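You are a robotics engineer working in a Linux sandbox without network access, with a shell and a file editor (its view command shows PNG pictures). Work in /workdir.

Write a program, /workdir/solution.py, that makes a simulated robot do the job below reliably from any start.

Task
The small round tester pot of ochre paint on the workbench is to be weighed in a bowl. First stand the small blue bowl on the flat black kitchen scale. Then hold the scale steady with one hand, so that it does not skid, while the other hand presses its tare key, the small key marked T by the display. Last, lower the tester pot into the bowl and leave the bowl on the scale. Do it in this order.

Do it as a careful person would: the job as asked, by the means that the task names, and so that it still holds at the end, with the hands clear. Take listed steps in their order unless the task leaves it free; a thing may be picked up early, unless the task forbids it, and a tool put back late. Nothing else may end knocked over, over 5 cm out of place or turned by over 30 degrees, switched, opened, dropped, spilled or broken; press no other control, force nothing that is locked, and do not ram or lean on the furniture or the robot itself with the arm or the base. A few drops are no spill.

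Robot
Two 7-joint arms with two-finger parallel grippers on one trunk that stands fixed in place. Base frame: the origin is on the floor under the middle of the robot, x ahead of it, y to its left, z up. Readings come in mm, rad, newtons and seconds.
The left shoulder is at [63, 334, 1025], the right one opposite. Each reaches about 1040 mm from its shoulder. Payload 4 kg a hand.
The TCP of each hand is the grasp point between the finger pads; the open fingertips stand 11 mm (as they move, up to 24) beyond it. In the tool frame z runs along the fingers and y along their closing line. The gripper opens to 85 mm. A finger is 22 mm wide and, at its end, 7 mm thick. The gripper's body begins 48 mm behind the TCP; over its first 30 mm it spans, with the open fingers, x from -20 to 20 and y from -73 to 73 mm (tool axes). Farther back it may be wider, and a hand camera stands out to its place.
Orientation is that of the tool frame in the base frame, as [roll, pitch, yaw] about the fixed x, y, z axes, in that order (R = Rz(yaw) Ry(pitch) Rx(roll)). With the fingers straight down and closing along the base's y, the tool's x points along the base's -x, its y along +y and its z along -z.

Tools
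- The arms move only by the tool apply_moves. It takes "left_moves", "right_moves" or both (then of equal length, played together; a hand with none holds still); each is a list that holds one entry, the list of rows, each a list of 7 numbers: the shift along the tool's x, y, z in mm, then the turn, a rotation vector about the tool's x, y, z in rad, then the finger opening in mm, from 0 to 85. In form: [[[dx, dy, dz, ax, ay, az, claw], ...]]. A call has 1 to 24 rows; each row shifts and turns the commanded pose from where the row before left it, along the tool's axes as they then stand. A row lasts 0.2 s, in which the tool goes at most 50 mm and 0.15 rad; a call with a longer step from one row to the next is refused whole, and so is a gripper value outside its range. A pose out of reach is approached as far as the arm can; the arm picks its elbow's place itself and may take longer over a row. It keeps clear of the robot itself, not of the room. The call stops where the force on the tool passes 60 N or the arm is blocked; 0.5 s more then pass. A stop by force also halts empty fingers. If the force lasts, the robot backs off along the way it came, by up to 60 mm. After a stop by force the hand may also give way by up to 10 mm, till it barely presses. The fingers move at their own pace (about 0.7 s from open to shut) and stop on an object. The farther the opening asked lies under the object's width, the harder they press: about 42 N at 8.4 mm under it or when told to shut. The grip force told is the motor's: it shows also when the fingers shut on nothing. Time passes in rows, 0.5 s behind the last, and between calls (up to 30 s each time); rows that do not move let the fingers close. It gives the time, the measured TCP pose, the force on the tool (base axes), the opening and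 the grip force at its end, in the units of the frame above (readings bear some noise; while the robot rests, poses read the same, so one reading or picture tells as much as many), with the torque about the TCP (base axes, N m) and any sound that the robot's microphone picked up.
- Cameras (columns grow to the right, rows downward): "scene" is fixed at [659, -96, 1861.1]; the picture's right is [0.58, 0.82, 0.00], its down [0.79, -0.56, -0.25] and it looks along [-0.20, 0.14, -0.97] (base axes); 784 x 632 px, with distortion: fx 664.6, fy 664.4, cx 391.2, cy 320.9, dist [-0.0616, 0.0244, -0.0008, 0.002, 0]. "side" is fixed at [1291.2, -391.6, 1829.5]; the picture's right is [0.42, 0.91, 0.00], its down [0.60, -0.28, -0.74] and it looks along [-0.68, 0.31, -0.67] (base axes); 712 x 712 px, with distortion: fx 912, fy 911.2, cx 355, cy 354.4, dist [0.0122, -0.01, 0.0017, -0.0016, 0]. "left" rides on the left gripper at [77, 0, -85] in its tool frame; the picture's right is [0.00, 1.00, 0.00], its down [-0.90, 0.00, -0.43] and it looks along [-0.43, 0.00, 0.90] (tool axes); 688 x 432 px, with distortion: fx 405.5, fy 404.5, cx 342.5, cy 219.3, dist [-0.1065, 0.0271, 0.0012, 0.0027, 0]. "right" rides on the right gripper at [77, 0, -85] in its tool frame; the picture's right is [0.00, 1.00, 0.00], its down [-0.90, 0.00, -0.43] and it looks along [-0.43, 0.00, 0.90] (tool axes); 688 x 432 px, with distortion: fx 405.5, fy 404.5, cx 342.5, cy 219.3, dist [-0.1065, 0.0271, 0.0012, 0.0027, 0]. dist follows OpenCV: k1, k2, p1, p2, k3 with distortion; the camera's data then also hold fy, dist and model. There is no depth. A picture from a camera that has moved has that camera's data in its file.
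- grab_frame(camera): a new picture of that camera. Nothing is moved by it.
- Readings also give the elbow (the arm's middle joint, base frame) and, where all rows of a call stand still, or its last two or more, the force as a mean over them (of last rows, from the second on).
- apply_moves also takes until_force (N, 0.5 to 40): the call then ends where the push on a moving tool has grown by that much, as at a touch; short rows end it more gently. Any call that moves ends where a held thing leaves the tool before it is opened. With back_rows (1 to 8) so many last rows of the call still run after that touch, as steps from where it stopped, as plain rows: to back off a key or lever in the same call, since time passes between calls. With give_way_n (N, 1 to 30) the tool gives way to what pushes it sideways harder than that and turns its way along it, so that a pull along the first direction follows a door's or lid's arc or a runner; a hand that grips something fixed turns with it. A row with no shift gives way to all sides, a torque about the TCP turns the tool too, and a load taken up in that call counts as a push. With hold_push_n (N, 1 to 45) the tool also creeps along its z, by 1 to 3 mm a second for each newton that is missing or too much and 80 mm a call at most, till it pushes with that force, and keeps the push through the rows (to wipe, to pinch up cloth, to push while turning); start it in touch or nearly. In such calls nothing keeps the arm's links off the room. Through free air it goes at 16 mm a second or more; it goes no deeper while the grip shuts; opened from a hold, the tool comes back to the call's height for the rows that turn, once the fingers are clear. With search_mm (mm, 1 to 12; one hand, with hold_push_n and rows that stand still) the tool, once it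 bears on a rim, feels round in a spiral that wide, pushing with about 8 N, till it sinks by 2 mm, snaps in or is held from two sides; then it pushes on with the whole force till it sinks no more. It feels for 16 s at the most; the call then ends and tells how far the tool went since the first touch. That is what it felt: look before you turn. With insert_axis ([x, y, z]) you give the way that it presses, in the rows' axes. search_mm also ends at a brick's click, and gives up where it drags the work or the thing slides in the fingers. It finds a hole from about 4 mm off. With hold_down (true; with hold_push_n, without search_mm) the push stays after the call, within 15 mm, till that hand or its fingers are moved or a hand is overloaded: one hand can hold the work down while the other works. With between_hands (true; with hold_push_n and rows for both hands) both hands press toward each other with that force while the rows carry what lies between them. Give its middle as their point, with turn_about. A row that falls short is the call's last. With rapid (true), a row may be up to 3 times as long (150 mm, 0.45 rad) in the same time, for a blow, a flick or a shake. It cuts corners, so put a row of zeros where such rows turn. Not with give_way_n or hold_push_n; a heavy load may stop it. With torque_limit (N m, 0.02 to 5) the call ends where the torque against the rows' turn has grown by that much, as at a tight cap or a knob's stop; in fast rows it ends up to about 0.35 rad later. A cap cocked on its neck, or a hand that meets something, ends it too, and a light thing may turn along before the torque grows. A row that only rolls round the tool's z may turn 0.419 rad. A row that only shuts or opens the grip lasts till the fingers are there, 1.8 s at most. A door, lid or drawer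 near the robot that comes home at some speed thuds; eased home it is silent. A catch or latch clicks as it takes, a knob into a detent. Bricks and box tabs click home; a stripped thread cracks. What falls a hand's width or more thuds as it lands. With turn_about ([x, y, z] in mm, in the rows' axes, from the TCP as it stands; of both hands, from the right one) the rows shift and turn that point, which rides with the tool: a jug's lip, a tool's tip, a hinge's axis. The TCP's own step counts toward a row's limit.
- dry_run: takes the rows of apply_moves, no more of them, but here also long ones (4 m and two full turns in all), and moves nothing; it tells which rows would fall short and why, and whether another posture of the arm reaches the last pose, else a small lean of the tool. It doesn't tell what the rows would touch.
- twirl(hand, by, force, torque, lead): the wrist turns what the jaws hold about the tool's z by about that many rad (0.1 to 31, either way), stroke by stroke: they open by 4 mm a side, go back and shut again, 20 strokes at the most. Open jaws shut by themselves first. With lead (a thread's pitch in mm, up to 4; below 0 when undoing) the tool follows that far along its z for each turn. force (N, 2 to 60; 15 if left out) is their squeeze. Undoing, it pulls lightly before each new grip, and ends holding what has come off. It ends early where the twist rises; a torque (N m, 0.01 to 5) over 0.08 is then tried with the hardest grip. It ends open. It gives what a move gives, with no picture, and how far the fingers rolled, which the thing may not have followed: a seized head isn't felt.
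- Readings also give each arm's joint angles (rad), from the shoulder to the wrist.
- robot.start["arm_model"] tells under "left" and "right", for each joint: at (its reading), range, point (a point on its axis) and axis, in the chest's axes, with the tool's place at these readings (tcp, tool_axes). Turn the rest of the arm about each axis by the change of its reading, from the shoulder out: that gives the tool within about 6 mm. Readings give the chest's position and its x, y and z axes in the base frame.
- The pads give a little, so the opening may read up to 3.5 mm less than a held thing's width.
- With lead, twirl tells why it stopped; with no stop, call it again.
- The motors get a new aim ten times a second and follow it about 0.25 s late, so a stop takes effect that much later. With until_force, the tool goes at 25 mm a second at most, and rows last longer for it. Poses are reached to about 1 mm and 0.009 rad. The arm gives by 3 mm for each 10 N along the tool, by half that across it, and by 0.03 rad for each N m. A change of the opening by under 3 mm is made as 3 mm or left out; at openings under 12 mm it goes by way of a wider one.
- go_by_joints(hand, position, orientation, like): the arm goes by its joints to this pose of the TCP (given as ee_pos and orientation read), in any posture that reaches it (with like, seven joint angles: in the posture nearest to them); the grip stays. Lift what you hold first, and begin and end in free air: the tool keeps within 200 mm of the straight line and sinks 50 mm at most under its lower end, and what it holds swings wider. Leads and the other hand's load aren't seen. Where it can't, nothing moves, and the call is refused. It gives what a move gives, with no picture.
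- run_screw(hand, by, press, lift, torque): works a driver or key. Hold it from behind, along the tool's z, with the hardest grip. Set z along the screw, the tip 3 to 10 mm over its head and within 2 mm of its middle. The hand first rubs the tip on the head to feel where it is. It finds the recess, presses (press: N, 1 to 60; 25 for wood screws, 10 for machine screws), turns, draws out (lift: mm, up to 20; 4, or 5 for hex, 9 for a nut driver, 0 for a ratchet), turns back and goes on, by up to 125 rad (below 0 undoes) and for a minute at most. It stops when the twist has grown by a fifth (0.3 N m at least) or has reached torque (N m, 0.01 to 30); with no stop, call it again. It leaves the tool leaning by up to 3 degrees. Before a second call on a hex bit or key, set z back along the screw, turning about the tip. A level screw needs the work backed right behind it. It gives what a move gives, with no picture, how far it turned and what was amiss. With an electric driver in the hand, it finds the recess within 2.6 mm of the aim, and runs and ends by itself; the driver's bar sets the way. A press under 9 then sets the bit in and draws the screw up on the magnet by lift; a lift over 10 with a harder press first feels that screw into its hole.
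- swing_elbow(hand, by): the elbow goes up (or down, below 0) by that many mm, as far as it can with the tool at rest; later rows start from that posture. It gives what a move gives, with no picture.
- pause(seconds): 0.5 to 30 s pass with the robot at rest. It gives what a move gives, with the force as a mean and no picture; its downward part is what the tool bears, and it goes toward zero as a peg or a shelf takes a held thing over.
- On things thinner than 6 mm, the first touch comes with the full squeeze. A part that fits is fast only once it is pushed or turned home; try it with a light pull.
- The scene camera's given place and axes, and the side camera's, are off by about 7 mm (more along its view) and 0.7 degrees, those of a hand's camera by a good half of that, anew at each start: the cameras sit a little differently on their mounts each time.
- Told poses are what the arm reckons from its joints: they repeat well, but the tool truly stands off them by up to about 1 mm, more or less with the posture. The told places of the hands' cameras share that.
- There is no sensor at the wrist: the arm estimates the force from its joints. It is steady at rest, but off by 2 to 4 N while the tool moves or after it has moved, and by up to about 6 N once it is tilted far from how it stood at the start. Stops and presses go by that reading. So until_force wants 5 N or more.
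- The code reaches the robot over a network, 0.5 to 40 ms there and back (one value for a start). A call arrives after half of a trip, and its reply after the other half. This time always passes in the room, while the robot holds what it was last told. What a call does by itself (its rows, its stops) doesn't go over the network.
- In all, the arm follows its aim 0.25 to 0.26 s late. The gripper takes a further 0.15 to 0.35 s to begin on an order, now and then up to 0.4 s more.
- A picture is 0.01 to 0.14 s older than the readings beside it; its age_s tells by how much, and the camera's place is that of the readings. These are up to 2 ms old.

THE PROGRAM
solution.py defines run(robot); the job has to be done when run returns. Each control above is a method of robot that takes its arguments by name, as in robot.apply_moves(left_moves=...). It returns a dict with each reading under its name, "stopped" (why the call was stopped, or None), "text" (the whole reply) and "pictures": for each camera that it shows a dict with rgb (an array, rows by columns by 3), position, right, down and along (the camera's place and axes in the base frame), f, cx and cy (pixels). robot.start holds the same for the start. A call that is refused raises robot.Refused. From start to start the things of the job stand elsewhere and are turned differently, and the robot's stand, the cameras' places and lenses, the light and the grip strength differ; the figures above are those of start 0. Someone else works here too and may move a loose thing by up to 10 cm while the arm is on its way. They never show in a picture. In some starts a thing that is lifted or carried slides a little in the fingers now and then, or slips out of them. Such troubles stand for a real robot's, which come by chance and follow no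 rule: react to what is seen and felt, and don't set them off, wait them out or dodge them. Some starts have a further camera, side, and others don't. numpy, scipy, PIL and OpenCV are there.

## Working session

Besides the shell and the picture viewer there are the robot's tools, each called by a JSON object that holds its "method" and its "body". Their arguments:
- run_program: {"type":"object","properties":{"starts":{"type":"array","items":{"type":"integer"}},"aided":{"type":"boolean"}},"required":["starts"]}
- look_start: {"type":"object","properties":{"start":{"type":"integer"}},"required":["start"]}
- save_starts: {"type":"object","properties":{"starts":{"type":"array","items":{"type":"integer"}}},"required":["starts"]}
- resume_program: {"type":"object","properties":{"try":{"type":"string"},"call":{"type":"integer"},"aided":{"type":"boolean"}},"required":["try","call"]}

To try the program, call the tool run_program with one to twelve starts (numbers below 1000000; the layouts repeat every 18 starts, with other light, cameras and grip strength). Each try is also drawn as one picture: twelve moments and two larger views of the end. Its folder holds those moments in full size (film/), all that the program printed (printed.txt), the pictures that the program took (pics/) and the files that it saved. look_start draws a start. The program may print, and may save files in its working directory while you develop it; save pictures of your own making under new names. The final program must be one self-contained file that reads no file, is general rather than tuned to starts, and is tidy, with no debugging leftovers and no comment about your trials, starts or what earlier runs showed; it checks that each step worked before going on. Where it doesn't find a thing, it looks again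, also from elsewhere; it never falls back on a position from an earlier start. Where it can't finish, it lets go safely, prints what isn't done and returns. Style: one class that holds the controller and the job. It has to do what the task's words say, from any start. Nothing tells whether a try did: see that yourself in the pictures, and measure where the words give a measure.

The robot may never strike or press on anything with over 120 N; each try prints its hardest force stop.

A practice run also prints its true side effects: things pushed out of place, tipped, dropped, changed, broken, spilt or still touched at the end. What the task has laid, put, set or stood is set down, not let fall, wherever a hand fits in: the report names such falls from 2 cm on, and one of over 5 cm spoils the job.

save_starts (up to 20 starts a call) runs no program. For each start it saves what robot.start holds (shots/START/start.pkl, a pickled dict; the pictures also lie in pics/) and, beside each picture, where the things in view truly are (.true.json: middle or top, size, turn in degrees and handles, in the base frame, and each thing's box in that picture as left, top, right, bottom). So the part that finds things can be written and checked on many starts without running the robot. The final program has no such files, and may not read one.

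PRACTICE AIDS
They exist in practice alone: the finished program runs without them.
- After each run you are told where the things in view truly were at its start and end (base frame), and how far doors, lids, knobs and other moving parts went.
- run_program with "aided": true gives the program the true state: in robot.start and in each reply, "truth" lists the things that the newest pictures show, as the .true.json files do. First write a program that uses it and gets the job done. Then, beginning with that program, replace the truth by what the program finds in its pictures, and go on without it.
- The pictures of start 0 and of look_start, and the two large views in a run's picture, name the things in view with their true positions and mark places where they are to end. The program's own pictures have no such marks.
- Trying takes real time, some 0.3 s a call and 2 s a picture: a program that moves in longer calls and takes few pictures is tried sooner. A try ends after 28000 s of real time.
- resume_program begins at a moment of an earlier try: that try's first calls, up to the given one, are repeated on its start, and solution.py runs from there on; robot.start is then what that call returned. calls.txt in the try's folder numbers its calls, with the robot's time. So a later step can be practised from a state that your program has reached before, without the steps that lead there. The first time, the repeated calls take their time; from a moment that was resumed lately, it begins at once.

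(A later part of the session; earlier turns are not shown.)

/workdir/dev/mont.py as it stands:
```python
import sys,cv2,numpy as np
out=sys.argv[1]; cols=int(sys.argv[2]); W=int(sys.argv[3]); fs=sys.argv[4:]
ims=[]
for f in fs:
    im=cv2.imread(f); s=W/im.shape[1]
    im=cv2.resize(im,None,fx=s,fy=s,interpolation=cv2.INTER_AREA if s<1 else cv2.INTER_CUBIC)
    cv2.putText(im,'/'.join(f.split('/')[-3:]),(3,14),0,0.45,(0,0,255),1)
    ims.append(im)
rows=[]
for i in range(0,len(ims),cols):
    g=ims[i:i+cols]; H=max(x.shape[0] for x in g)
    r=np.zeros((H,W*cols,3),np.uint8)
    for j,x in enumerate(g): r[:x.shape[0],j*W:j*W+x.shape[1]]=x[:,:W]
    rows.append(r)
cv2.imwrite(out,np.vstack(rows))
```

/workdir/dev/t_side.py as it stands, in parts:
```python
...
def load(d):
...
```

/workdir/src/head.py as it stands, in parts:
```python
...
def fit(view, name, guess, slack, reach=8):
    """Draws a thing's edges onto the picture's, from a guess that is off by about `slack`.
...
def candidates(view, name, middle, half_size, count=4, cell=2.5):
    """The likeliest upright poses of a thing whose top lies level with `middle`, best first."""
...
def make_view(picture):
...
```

View /tmp/m.png

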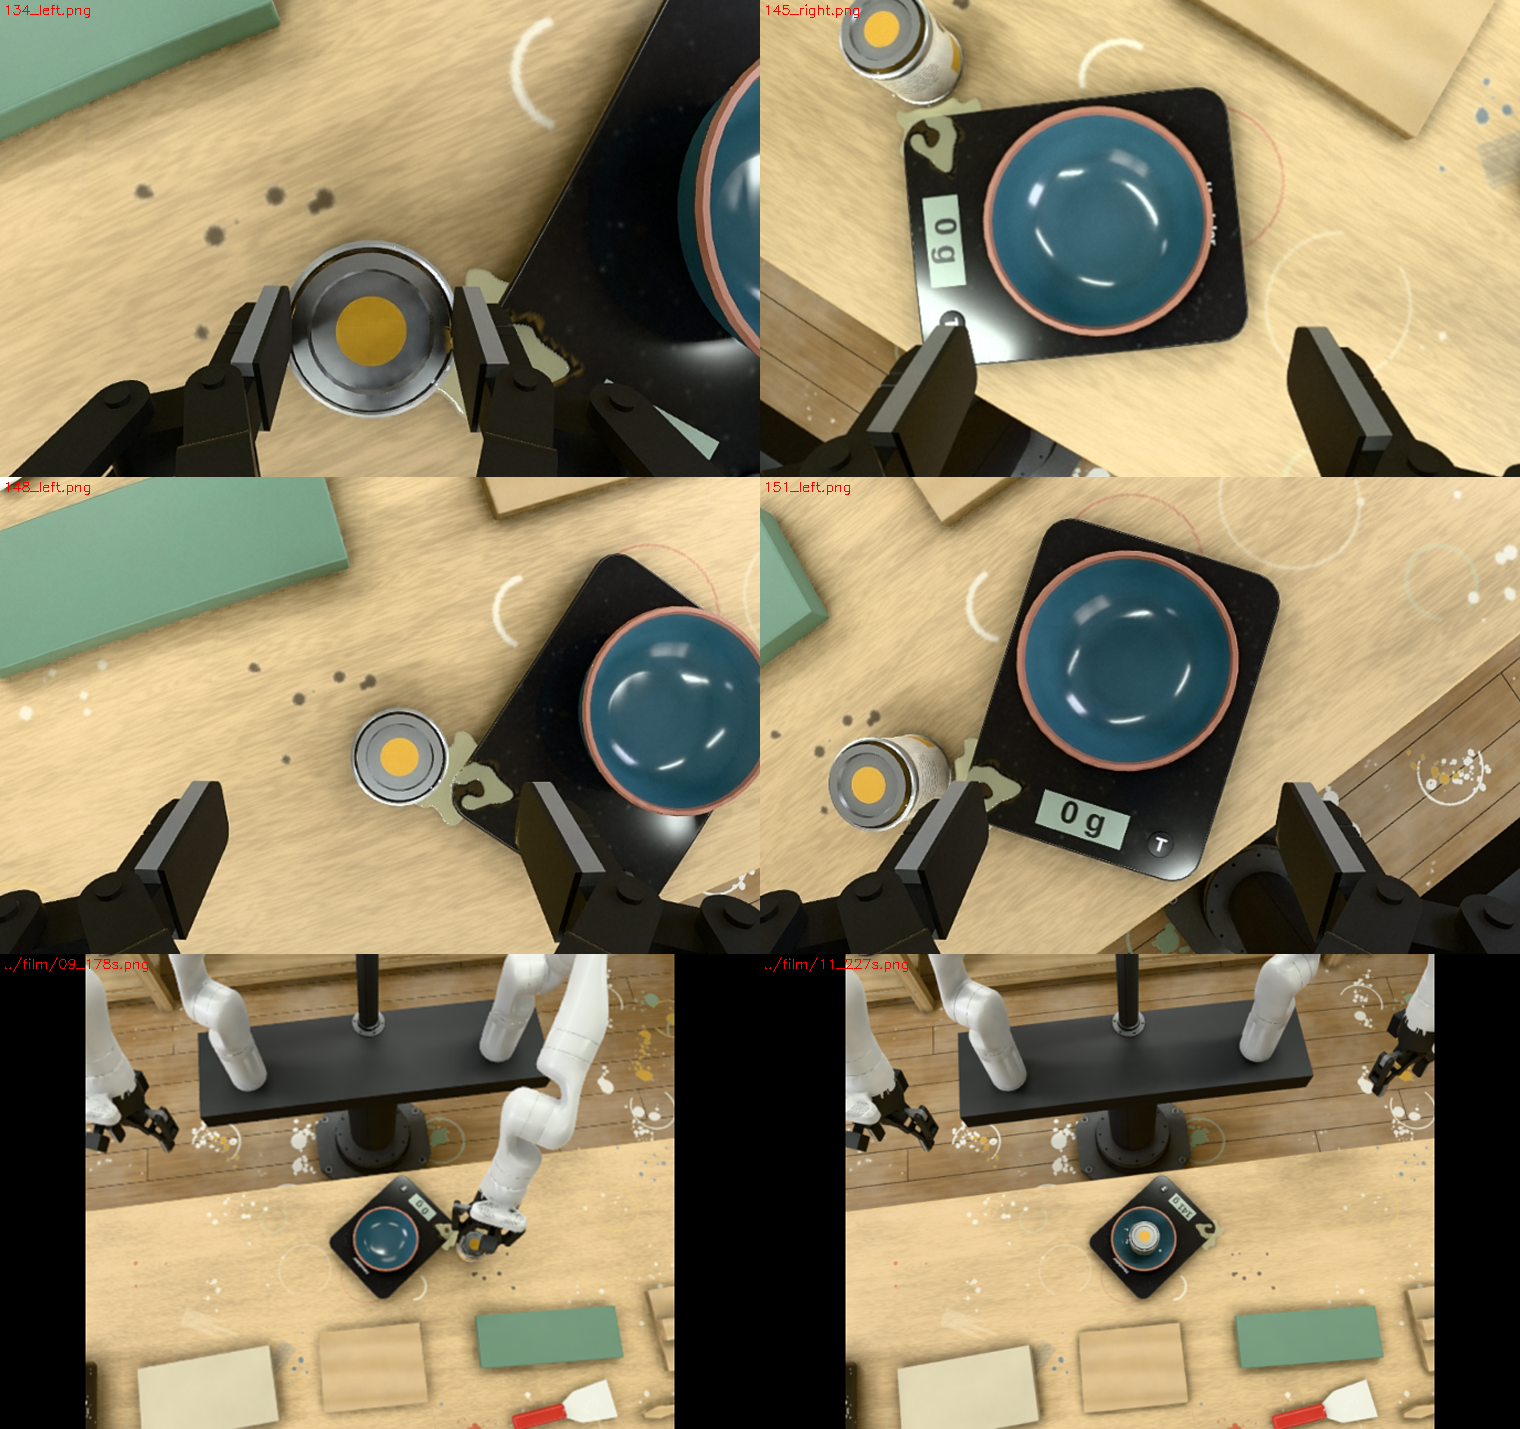

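```bash
cd /workdir; cp solution.py dev/clean_v4.py; cat > solution.py <<'E'
def show(r):
    for k in ('time','left_ee_pos','left_gripper_width','left_grasp_force','left_wrist_force','stopped'):
        print(k, r.get(k))
    print(r['text'].split('chest axes')[-1][-300:])
    for t in r.get('truth') or []:
        if t['name'] in ('tester pot','tin lid','kitchen scale'): print({k:v for k,v in t.items() if k not in ('box','boxes')})
def run(robot):
    show(robot.start)
    for c in ('side','scene','left'):
        r=robot.grab_frame(camera=c)
    show(r)
E
```

```text
(no output)
```

{"method": "resume_program", "body": {"try": "017_start115", "call": 109, "aided": true}}

```text
start 115: the program ran to its end; ended at 178 s after 3 calls; force stops 0; side effects: tester/cap is still touched; something was spilt; picture: runs/018_start115/film.png
truly, at the start (base frame, mm): small bowl middle [598.0, -367.0, 902.0], turned -104.0 degrees; kitchen scale pan top [570.0, -40.0, 898.0], turned -144.0 degrees; kitchen scale middle [559.0, -26.0, 889.0], turned -144.0 degrees; kitchen scale tare button middle [464.0, 11.0, 899.0], slid to -0.0 (shut 0.0, open 2.0); tester pot middle [620.0, 230.0, 907.0], turned 90.0 degrees; tin lid middle [620.0, 230.0, 937.0], turned 90.0 degrees
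truly, at the end (base frame, mm): small bowl middle [572.0, -42.0, 920.0], turned -105.0 degrees; kitchen scale pan top [570.0, -40.0, 898.0], turned -144.0 degrees; kitchen scale middle [559.0, -26.0, 889.0], turned -144.0 degrees; kitchen scale tare button middle [464.0, 11.0, 899.0], slid to -0.0 (shut 0.0, open 2.0); tester pot middle [606.0, 129.0, 907.0], turned 84.0 degrees; tin lid middle [606.0, 129.0, 939.0], turned 86.0 degrees; painted skirting piece middle [800.0, 250.0, 891.0], turned 86.0 degrees; sample board middle [810.0, -100.0, 886.0], turned 88.0 degrees; filler spreader middle [940.0, 250.0, 888.0], turned 95.0 degrees; batten frame left screw middle [820.0, 520.0, 934.0], turned to -0.0 degrees (shut 0.0, open 1440.0); batten frame left screw shank middle [820.0, 520.0, 924.0], slid to 0.0 (shut 0.0, open 12.0)
truly, parts that move: kitchen scale tare button slides from 0 (shut) to 2 (open) mm: -0 at the start, -0 to 1.9 on the way, -0 at the end; batten frame left screw turns from 0 (shut) to 1440 (open) degrees: -0 at the start, -0 to -0 on the way, -0 at the end; batten frame left screw shank slides from 0 (shut) to 12 (open) mm: 0 at the start, 0 to 0 on the way, 0 at the end
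time 178.0
left_ee_pos [603.7, 129.6, 961.1]
left_gripper_width 50.8
left_grasp_force 23.7
left_wrist_force [-1.3, 0.0, 5.8]
stopped None
: [[1.0, 0.0, 0.0001], [0.0, 1.0, 0.0], [-0.0001, 0.0, 1.0]]
heard: pop
{'name': 'kitchen scale', 'centre': [559.0, -26.0, 889.0], 'size': [170.0, 220.0, 18.0], 'yaw': -144.0, 'tilt': 0, 'foot_top_z': [880.0, 898.0]}
{'name': 'tester pot', 'centre': [606.0, 129.0, 907.0], 'size': [56.0, 56.0, 55.0], 'yaw': 84.0, 'tilt': 0, 'foot_top_z': [880.0, 935.0]}
{'name': 'tin lid', 'centre': [606.0, 129.0, 939.0], 'size': [52.0, 52.0, 4.0], 'yaw': 86.0, 'tilt': 4, 'foot_top_z': [935.0, 943.0]}
time None
left_ee_pos None
left_gripper_width None
left_grasp_force None
left_wrist_force None
stopped None
taken
{'name': 'kitchen scale', 'centre': [559.0, -26.0, 889.0], 'size': [170.0, 220.0, 18.0], 'yaw': -144.0, 'tilt': 0, 'foot_top_z': [880.0, 898.0]}
{'name': 'tester pot', 'centre': [606.0, 129.0, 907.0], 'size': [56.0, 56.0, 55.0], 'yaw': 84.0, 'tilt': 0, 'foot_top_z': [880.0, 935.0]}
{'name': 'tin lid', 'centre': [606.0, 129.0, 939.0], 'size': [52.0, 52.0, 4.0], 'yaw': 86.0, 'tilt': 4, 'foot_top_z': [935.0, 943.0]}
```

{"method": "resume_program", "body": {"try": "017_start115", "call": 84, "aided": true}}

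```text
start 115: the program ran to its end; ended at 143 s after 3 calls; force stops 0; side effects: tester/cap is still touched; picture: runs/019_start115/film.png
truly, at the start (base frame, mm): small bowl middle [598.0, -367.0, 902.0], turned -104.0 degrees; kitchen scale pan top [570.0, -40.0, 898.0], turned -144.0 degrees; kitchen scale middle [559.0, -26.0, 889.0], turned -144.0 degrees; kitchen scale tare button middle [464.0, 11.0, 899.0], slid to -0.0 (shut 0.0, open 2.0); tester pot middle [620.0, 230.0, 907.0], turned 90.0 degrees; tin lid middle [620.0, 230.0, 937.0], turned 90.0 degrees
truly, at the end (base frame, mm): small bowl middle [572.0, -42.0, 920.0], turned -105.0 degrees; kitchen scale pan top [570.0, -40.0, 898.0], turned -144.0 degrees; kitchen scale middle [559.0, -26.0, 889.0], turned -144.0 degrees; kitchen scale tare button middle [464.0, 11.0, 899.0], slid to -0.0 (shut 0.0, open 2.0); tester pot middle [621.0, 229.0, 908.0], turned 87.0 degrees; tin lid middle [621.0, 229.0, 937.0], turned 87.0 degrees; painted skirting piece middle [800.0, 250.0, 891.0], turned 86.0 degrees; filler spreader middle [940.0, 250.0, 888.0], turned 95.0 degrees; batten frame left screw middle [820.0, 520.0, 934.0], turned to -0.0 degrees (shut 0.0, open 1440.0); batten frame left screw shank middle [820.0, 520.0, 924.0], slid to 0.0 (shut 0.0, open 12.0); sample board middle [810.0, -100.0, 886.0], turned 88.0 degrees; batten frame middle [820.0, 600.0, 900.0], turned 90.0 degrees
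truly, parts that move: kitchen scale tare button slides from 0 (shut) to 2 (open) mm: -0 at the start, -0 to 1.9 on the way, -0 at the end; batten frame left screw turns from 0 (shut) to 1440 (open) degrees: -0 at the start, -0 to -0 on the way, -0 at the end; batten frame left screw shank slides from 0 (shut) to 12 (open) mm: 0 at the start, 0 to 0 on the way, 0 at the end
time 143.2
left_ee_pos [618.1, 229.9, 960.3]
left_gripper_width 50.4
left_grasp_force 30.3
left_wrist_force [-2.3, -2.1, 0.8]
stopped None
: [[1.0, 0.0, 0.0], [0.0, 1.0, 0.0], [0.0, 0.0, 1.0]]
{'name': 'kitchen scale', 'centre': [559.0, -26.0, 889.0], 'size': [170.0, 220.0, 18.0], 'yaw': -144.0, 'tilt': 0, 'foot_top_z': [880.0, 898.0]}
{'name': 'tester pot', 'centre': [621.0, 229.0, 908.0], 'size': [56.0, 56.0, 55.0], 'yaw': 87.0, 'tilt': 0, 'foot_top_z': [880.0, 935.0]}
{'name': 'tin lid', 'centre': [621.0, 229.0, 937.0], 'size': [52.0, 52.0, 4.0], 'yaw': 87.0, 'tilt': 0, 'foot_top_z': [935.0, 939.0]}
time None
left_ee_pos None
left_gripper_width None
left_grasp_force None
left_wrist_force None
stopped None
taken
{'name': 'kitchen scale', 'centre': [559.0, -26.0, 889.0], 'size': [170.0, 220.0, 18.0], 'yaw': -144.0, 'tilt': 0, 'foot_top_z': [880.0, 898.0]}
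{'name': 'tester pot', 'centre': [621.0, 229.0, 908.0], 'size': [56.0, 56.0, 55.0], 'yaw': 87.0, 'tilt': 0, 'foot_top_z': [880.0, 935.0]}
{'name': 'tin lid', 'centre': [621.0, 229.0, 937.0], 'size': [52.0, 52.0, 4.0], 'yaw': 87.0, 'tilt': 0, 'foot_top_z': [935.0, 939.0]}
```

```bash
cd /workdir/runs/017_start122; cat calls.txt | awk '{printf "%s:%s:%s  ", $1,$2,substr($4,1,4)}'; cd pics; ls *.png | tr '\n' ' '; python3 ../../../dev/mont.py /tmp/m.png 4 390 $(ls *.png | tail -n 24 | head -16)
```

```text
1:9.8:go_b  2:10.5:appl  3:18.6:go_b  4:19.3:appl  5:22.1:appl  6:22.1:grab  7:24.3:appl  8:24.3:grab  9:27.9:appl  10:27.9:grab  11:30.4:appl  12:30.4:grab  13:31.8:appl  14:32.7:appl  15:32.8:grab  16:34.1:appl  17:34.1:grab  18:35.9:appl  19:35.9:grab  20:36.7:appl  21:36.7:grab  22:38.6:appl  23:38.6:grab  24:39.9:appl  25:41.5:appl  26:44.0:appl  27:44.0:grab  28:47.8:appl  29:50.9:appl  30:50.9:grab  31:54.4:appl  32:58.1:appl  33:59.8:appl  34:59.8:grab  35:63.4:appl  36:65.9:appl  37:69.1:appl  38:70.0:appl  39:70.0:grab  40:73.6:appl  41:76.1:appl  42:77.6:appl  43:80.1:paus  44:81.8:appl  45:85.0:appl  46:88.5:appl  47:88.5:grab  48:89.7:appl  49:89.7:grab  50:91.5:appl  51:91.5:grab  52:92.7:appl  53:92.7:grab  54:95.8:appl  55:95.9:grab  56:98.0:appl  57:98.9:appl  58:98.9:grab  59:99.9:appl  60:99.9:grab  61:100.6:appl  62:100.7:grab  63:102.4:appl  64:102.4:grab  65:103.2:appl  66:104.8:appl  67:110.1:appl  68:111.5:appl  69:112.6:appl  70:114.1:appl  71:115.2:appl  72:117.4:go_b  73:118.5:appl  74:120.5:go_b  75:121.2:appl  76:124.7:appl  77:124.7:grab  78:128.5:appl  79:131.8:appl  80:131.8:grab  81:133.2:appl  82:133.2:grab  83:135.3:appl  84:135.3:grab  85:137.3:appl  86:137.3:grab  87:140.5:appl  88:140.5:grab  89:141.8:appl  90:143.1:appl  91:143.1:grab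  92:144.7:appl  93:144.7:grab  94:145.5:appl  95:145.5:grab  96:146.5:appl  97:146.5:grab  98:148.2:appl  99:148.2:grab  100:149.4:appl  101:150.9:appl  102:151.8:appl  103:152.7:appl  104:152.7:grab  105:153.5:appl  106:153.5:grab  107:156.3:go_b  108:157.1:appl  109:158.0:go_b  110:158.7:appl  000_left.png 000_right.png 000_scene.png 000_side.png 008_right.png 011_right.png 013_right.png 016_right.png 019_right.png 021_right.png 024_right.png 026_right.png 028_right.png 033_right.png 037_left.png 043_right.png 049_left.png 060_left.png 062_left.png 064_left.png 066_left.png 069_left.png 072_left.png 074_left.png 076_left.png 079_left.png 095_right.png 099_left.png 101_left.png 103_left.png 105_left.png 108_left.png 111_left.png 113_left.png 115_left.png 117_left.png 120_left.png 125_left.png 127_left.png 
```

View /tmp/m.png

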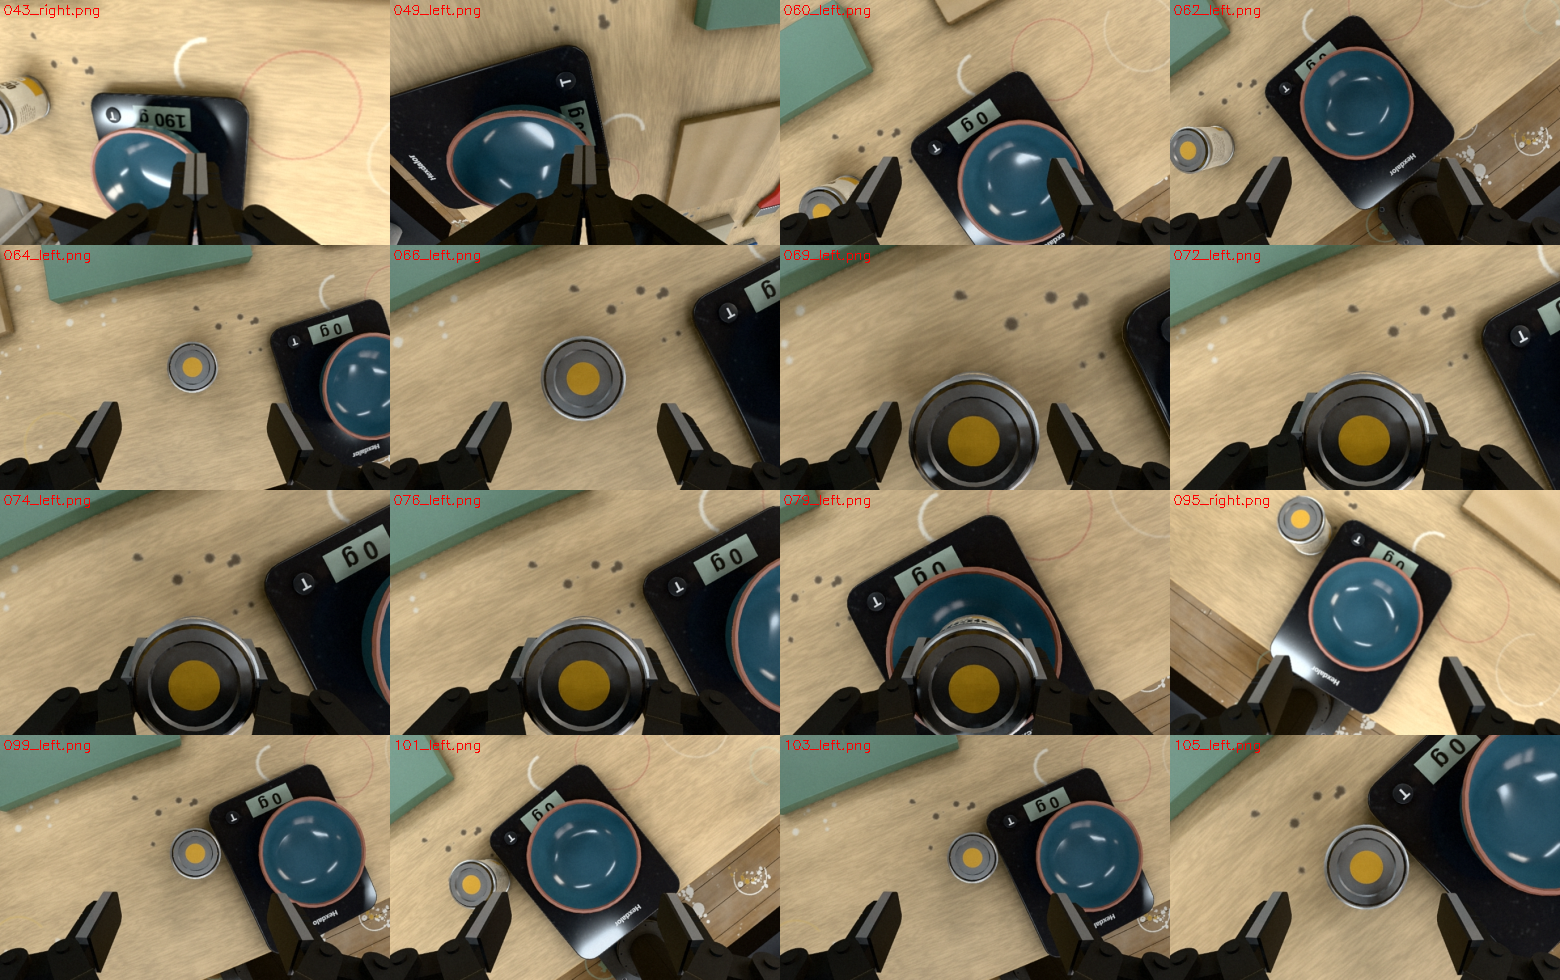

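```bash
cd /workdir/runs/017_start122/pics;  python3 ../../../dev/mont.py /tmp/m.png 3 520 013_right.png 016_right.png 019_right.png 021_right.png 024_right.png 026_right.png 028_right.png 033_right.png 037_left.png
cd /workdir; cat > solution.py <<'E'
def show(r):
    print(*[(k, r.get(k)) for k in ('time','right_ee_pos','right_gripper_width','right_grasp_force','right_wrist_force','stopped')])
    print(r['text'].split('chest axes')[-1][60:])
    for t in r.get('truth') or []:
        if t['name'] in ('small bowl',): print({k:v for k,v in t.items() if k not in ('box','boxes')})
def run(robot):
    show(robot.start)
    r=robot.grab_frame(camera='right')
    show(r)
E
```

```text
(no output)
```

View /tmp/m.png

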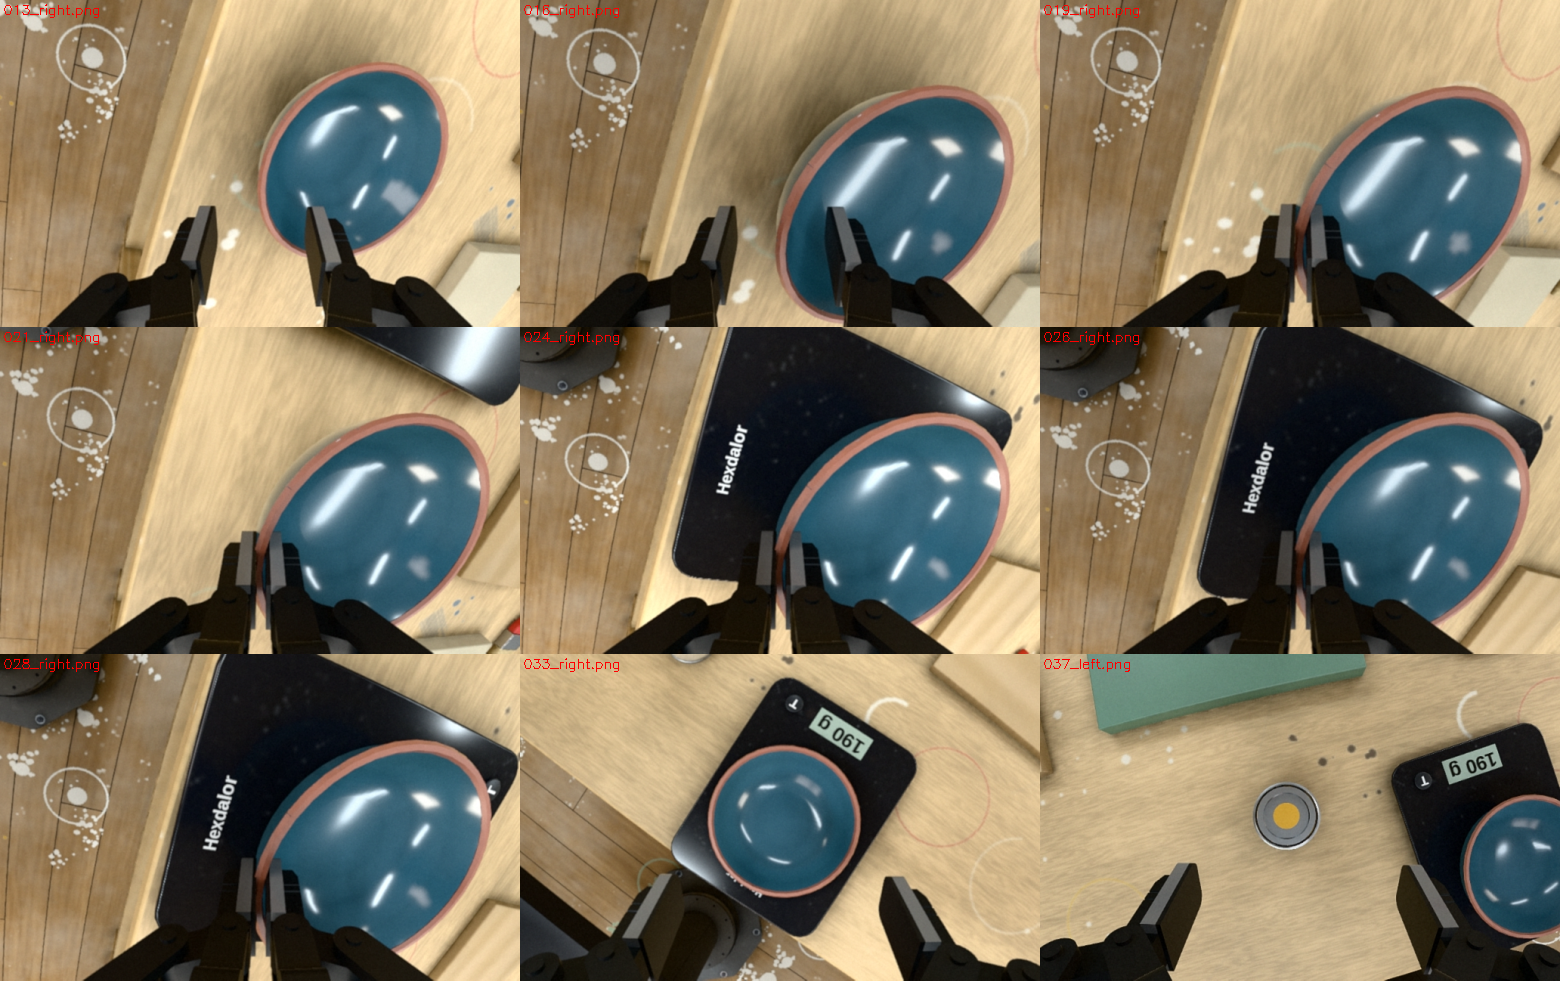

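{"method": "resume_program", "body": {"try": "017_start122", "call": 22, "aided": true}}

```text
start 122: the program ran to its end; ended at 39 s after 1 calls; force stops 0; side effects: soap bowl is still touched; picture: runs/020_start122/film.png
truly, at the start (base frame, mm): small bowl middle [519.0, -290.0, 902.0], turned 165.0 degrees; kitchen scale pan top [515.0, -17.0, 898.0], turned 93.0 degrees; kitchen scale middle [533.0, -16.0, 889.0], turned 93.0 degrees; kitchen scale tare button middle [616.0, 43.0, 899.0], slid to -0.0 (shut 0.0, open 2.0); tester pot middle [620.0, 180.0, 907.0], turned 90.0 degrees; tin lid middle [620.0, 180.0, 937.0], turned 90.0 degrees
truly, at the end (base frame, mm): small bowl middle [516.0, -16.0, 920.0], turned 163.0 degrees; kitchen scale pan top [515.0, -17.0, 898.0], turned 93.0 degrees; kitchen scale middle [533.0, -16.0, 889.0], turned 93.0 degrees; kitchen scale tare button middle [616.0, 43.0, 899.0], slid to -0.0 (shut 0.0, open 2.0); tester pot middle [620.0, 180.0, 907.0], turned 90.0 degrees; tin lid middle [620.0, 180.0, 937.0], turned 90.0 degrees; sample board middle [810.0, -150.0, 886.0], turned 88.0 degrees; painted skirting piece middle [800.0, 200.0, 891.0], turned 86.0 degrees
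truly, parts that move: kitchen scale tare button slides from 0 (shut) to 2 (open) mm: -0 at the start, -0 to -0 on the way, -0 at the end
('time', 38.6) ('right_ee_pos', [456.7, -36.2, 948.2]) ('right_gripper_width', 4.4) ('right_grasp_force', 39.7) ('right_wrist_force', [-1.8, 0.6, -0.7]) ('stopped', "stopped in row 6 (right hand): the force on the tool changed by as much as was asked; the commanded pose now lies on the row's line, as far along as the tool got")
d in row 6 (right hand): the force on the tool changed by as much as was asked; the commanded pose now lies on the row's line, as far along as the tool got
{'name': 'small bowl', 'centre': [516.0, -16.0, 920.0], 'size': [128.0, 125.0, 44.0], 'yaw': 163.0, 'tilt': 0, 'foot_top_z': [898.0, 942.0]}
('time', None) ('right_ee_pos', None) ('right_gripper_width', None) ('right_grasp_force', None) ('right_wrist_force', None) ('stopped', None)

{'name': 'small bowl', 'centre': [516.0, -16.0, 920.0], 'size': [128.0, 125.0, 44.0], 'yaw': 163.0, 'tilt': 0, 'foot_top_z': [898.0, 942.0]}
```

{"method": "resume_program", "body": {"try": "017_start122", "call": 45, "aided": true}}

```text
start 122: the program ran to its end; ended at 85 s after 1 calls; force stops 0; side effects: none; picture: runs/021_start122/film.png
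truly, at the start (base frame, mm): small bowl middle [519.0, -290.0, 902.0], turned 165.0 degrees; kitchen scale pan top [515.0, -17.0, 898.0], turned 93.0 degrees; kitchen scale middle [533.0, -16.0, 889.0], turned 93.0 degrees; kitchen scale tare button middle [616.0, 43.0, 899.0], slid to -0.0 (shut 0.0, open 2.0); tester pot middle [620.0, 180.0, 907.0], turned 90.0 degrees; tin lid middle [620.0, 180.0, 937.0], turned 90.0 degrees
truly, at the end (base frame, mm): small bowl middle [540.0, -20.0, 920.0], turned 179.0 degrees; kitchen scale pan top [515.0, -17.0, 898.0], turned 93.0 degrees; kitchen scale middle [533.0, -16.0, 889.0], turned 93.0 degrees; kitchen scale tare button middle [616.0, 43.0, 899.0], slid to -0.0 (shut 0.0, open 2.0); tester pot middle [620.0, 180.0, 907.0], turned 90.0 degrees; tin lid middle [620.0, 180.0, 937.0], turned 90.0 degrees; painted skirting piece middle [800.0, 200.0, 891.0], turned 86.0 degrees; sample board middle [810.0, -150.0, 886.0], turned 88.0 degrees
truly, parts that move: kitchen scale tare button slides from 0 (shut) to 2 (open) mm: -0 at the start, -0 to 2 on the way, -0 at the end
('time', 85.0) ('right_ee_pos', [371.4, -447.0, 1097.0]) ('right_gripper_width', 84.7) ('right_grasp_force', 0.2) ('right_wrist_force', [-0.8, 0.1, -0.8]) ('stopped', None)

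{'name': 'small bowl', 'centre': [540.0, -20.0, 920.0], 'size': [128.0, 125.0, 44.0], 'yaw': 179.0, 'tilt': 0, 'foot_top_z': [898.0, 942.0]}
('time', None) ('right_ee_pos', None) ('right_gripper_width', None) ('right_grasp_force', None) ('right_wrist_force', None) ('stopped', None)

{'name': 'small bowl', 'centre': [540.0, -20.0, 920.0], 'size': [128.0, 125.0, 44.0], 'yaw': 179.0, 'tilt': 0, 'foot_top_z': [898.0, 942.0]}
```

```bash
cd /workdir; cat > /tmp/p.py <<'E'
import sys,json,glob,cv2,numpy as np
sys.path.insert(0,'/workdir/dev')
import clean_v4 as S
np.set_printoptions(suppress=True,precision=1)
for f in ['033_right','037_left','043_right','049_left','060_left','062_left','064_left','079_left','095_right']:
    d=json.load(open(f'runs/017_start122/pics/{f}.json')); d['rgb']=cv2.imread(f'runs/017_start122/pics/{f}.png')[...,::-1]
    v=S.make_view(d); out=[]
    for name,mid in (('bowl',(520,-17,942)),('scale',(533,-16,898))):
        best=max((S.fit(v,name,g,(10,10,0.3,0,0,.05*(name=='scale'))) for g in S.candidates(v,name,np.array(mid,float),(60,60))),key=lambda r:r[1]*r[2])
        out.append((name,best[0][:2,3],round(best[1],2),round(best[2],2)))
    print(f,out, out[0][1]-out[1][1])
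E
python3 /tmp/p.py
```

```text
033_right [('bowl', array([515.5, -21.2]), np.float64(0.42), np.float64(1.0)), ('scale', array([527.7, -15.5]), np.float64(0.6), np.float64(0.96))] [-12.2  -5.7]
037_left [('bowl', array([520.7,  -7.6]), np.float64(0.59), np.float64(0.62)), ('scale', array([534.4,  -7.7]), np.float64(0.57), np.float64(0.74))] [-13.6   0.1]
043_right [('bowl', array([566.2, -24.5]), np.float64(0.32), np.float64(1.0)), ('scale', array([529.2, -15.1]), np.float64(0.66), np.float64(0.71))] [37.  -9.4]
049_left [('bowl', array([573.8,  -7.5]), np.float64(0.25), np.float64(1.0)), ('scale', array([559.6, -43. ]), np.float64(0.36), np.float64(1.0))] [14.2 35.6]
060_left [('bowl', array([547.4, -23.4]), np.float64(0.33), np.float64(1.0)), ('scale', array([535.1, -13.3]), np.float64(0.71), np.float64(0.77))] [ 12.3 -10.2]
062_left [('bowl', array([543.7, -23. ]), np.float64(0.43), np.float64(1.0)), ('scale', array([531.3, -21.1]), np.float64(0.47), np.float64(1.0))] [12.4 -2. ]
064_left [('bowl', array([544.8, -11.6]), np.float64(0.56), np.float64(0.6)), ('scale', array([535.1, -10.9]), np.float64(0.67), np.float64(0.68))] [ 9.7 -0.7]
079_left [('bowl', array([540.7, -20.3]), np.float64(0.33), np.float64(0.8)), ('scale', array([531.9, -13. ]), np.float64(0.63), np.float64(0.74))] [ 8.9 -7.3]
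095_right [('bowl', array([541.8, -21.4]), np.float64(0.42), np.float64(1.0)), ('scale', array([527.6, -15.4]), np.float64(0.59), np.float64(0.89))] [14.2 -6. ]
```

{"method": "resume_program", "body": {"try": "017_start122", "call": 32, "aided": true}}

```text
start 122: the program ran to its end; ended at 58 s after 1 calls; force stops 0; side effects: none; picture: runs/022_start122/film.png
truly, at the start (base frame, mm): small bowl middle [519.0, -290.0, 902.0], turned 165.0 degrees; kitchen scale pan top [515.0, -17.0, 898.0], turned 93.0 degrees; kitchen scale middle [533.0, -16.0, 889.0], turned 93.0 degrees; kitchen scale tare button middle [616.0, 43.0, 899.0], slid to -0.0 (shut 0.0, open 2.0); tester pot middle [620.0, 180.0, 907.0], turned 90.0 degrees; tin lid middle [620.0, 180.0, 937.0], turned 90.0 degrees
truly, at the end (base frame, mm): small bowl middle [516.0, -15.0, 920.0], turned 163.0 degrees; kitchen scale pan top [515.0, -17.0, 898.0], turned 93.0 degrees; kitchen scale middle [533.0, -16.0, 889.0], turned 93.0 degrees; kitchen scale tare button middle [616.0, 43.0, 899.0], slid to -0.0 (shut 0.0, open 2.0); tester pot middle [620.0, 180.0, 907.0], turned 90.0 degrees; sample board middle [810.0, -150.0, 886.0], turned 88.0 degrees; tin lid middle [620.0, 180.0, 937.0], turned 90.0 degrees; painted skirting piece middle [800.0, 200.0, 891.0], turned 86.0 degrees
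truly, parts that move: kitchen scale tare button slides from 0 (shut) to 2 (open) mm: -0 at the start, -0 to -0 on the way, -0 at the end
('time', 58.1) ('right_ee_pos', [626.0, -76.3, 1042.3]) ('right_gripper_width', 0.0) ('right_grasp_force', 32.9) ('right_wrist_force', [-0.2, 1.1, 1.8]) ('stopped', None)

{'name': 'small bowl', 'centre': [516.0, -15.0, 920.0], 'size': [128.0, 125.0, 44.0], 'yaw': 163.0, 'tilt': 0, 'foot_top_z': [898.0, 942.0]}
('time', None) ('right_ee_pos', None) ('right_gripper_width', None) ('right_grasp_force', None) ('right_wrist_force', None) ('stopped', None)

{'name': 'small bowl', 'centre': [516.0, -15.0, 920.0], 'size': [128.0, 125.0, 44.0], 'yaw': 163.0, 'tilt': 0, 'foot_top_z': [898.0, 942.0]}
```

{"method": "resume_program", "body": {"try": "017_start122", "call": 33, "aided": true}}

```text
start 122: the program ran to its end; ended at 60 s after 1 calls; force stops 0; side effects: none; picture: runs/023_start122/film.png
truly, at the start (base frame, mm): small bowl middle [519.0, -290.0, 902.0], turned 165.0 degrees; kitchen scale pan top [515.0, -17.0, 898.0], turned 93.0 degrees; kitchen scale middle [533.0, -16.0, 889.0], turned 93.0 degrees; kitchen scale tare button middle [616.0, 43.0, 899.0], slid to -0.0 (shut 0.0, open 2.0); tester pot middle [620.0, 180.0, 907.0], turned 90.0 degrees; tin lid middle [620.0, 180.0, 937.0], turned 90.0 degrees
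truly, at the end (base frame, mm): small bowl middle [564.0, -13.0, 920.0], turned 164.0 degrees; kitchen scale pan top [515.0, -17.0, 898.0], turned 93.0 degrees; kitchen scale middle [533.0, -16.0, 889.0], turned 93.0 degrees; kitchen scale tare button middle [616.0, 43.0, 899.0], slid to -0.0 (shut 0.0, open 2.0); tester pot middle [620.0, 180.0, 907.0], turned 90.0 degrees; sample board middle [810.0, -150.0, 886.0], turned 88.0 degrees; tin lid middle [620.0, 180.0, 937.0], turned 90.0 degrees; painted skirting piece middle [800.0, 200.0, 891.0], turned 86.0 degrees
truly, parts that move: kitchen scale tare button slides from 0 (shut) to 2 (open) mm: -0 at the start, -0 to -0 on the way, -0 at the end
('time', 59.8) ('right_ee_pos', [627.2, -73.9, 1000.2]) ('right_gripper_width', 0.0) ('right_grasp_force', 32.9) ('right_wrist_force', [-0.3, -0.4, -0.4]) ('stopped', None)

{'name': 'small bowl', 'centre': [564.0, -13.0, 920.0], 'size': [128.0, 125.0, 44.0], 'yaw': 164.0, 'tilt': 0, 'foot_top_z': [898.0, 942.0]}
('time', None) ('right_ee_pos', None) ('right_gripper_width', None) ('right_grasp_force', None) ('right_wrist_force', None) ('stopped', None)

{'name': 'small bowl', 'centre': [564.0, -13.0, 920.0], 'size': [128.0, 125.0, 44.0], 'yaw': 164.0, 'tilt': 0, 'foot_top_z': [898.0, 942.0]}
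```

```bash
cd /workdir; cp dev/clean_v4.py solution.py; ls runs/013_start16; cat > /tmp/s.py <<'E'
import glob,pickle,numpy as np,re,sys
from scipy.spatial.transform import Rotation as R
for d in sorted(glob.glob('runs/*/views.pkl')):
    log=open(d.replace('views.pkl','log.txt')).read()
    if 'INJECT' in log: continue
    V=pickle.load(open(d,'rb')); seq=[]
    for v in V:
        if v['cam'] not in('left','right') or 'tester pot' not in v['truth']: continue
        h=v['cam']; r=v['read']
        if not 46<r[h+'_gripper_width']<60 or r[h+'_grasp_force']<10: continue
        p=np.array(v['truth']['tester pot']['centre']); t=np.array(r[h+'_ee_pos'])
        seq.append('%.0f/%.0f(t%d)'%(t[2]-p[2]-11,p[2]-907.5,v['truth']['tester pot']['tilt']))
    if seq and max(float(s.split('/')[0]) for s in seq)>3: print(d[5:-10],' '.join(seq))
    elif seq: print(d[5:-10],'-')
E
python3 /tmp/s.py; grep -l "heard: pop\|pop" runs/*/log.txt
```

```text
calls.txt
film
film.png
log.txt
pics
printed.txt
solution.py
views.pkl
007_start0 -
008_start1 1/36(t0) 1/34(t1) 36/0(t0) 37/34(t1) 36/76(t1) 36/74(t1) 36/76(t1) 36/34(t0) 36/24(t0)
008_start5 -
008_start9 -
009_start10 -
009_start11 -
009_start12 -
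009_start13 33/0(t0) 34/34(t1) 34/34(t1) 34/70(t1) 33/70(t0) 34/70(t0) 34/32(t0) 33/24(t0)
009_start14 -
009_start15 -
009_start2 -
009_start3 -
009_start4 -
009_start6 -
009_start7 -
009_start8 -
013_start16 -
013_start17 -
013_start18 -
013_start19 1/40(t0) 42/0(t0) 0/70(t0) 1/70(t3) 1/72(t3) 1/72(t3) 1/36(t3) 1/24(t1)
013_start20 -
013_start21 -
013_start22 -
013_start23 -
013_start24 -
013_start25 -
013_start26 -
013_start27 -
```

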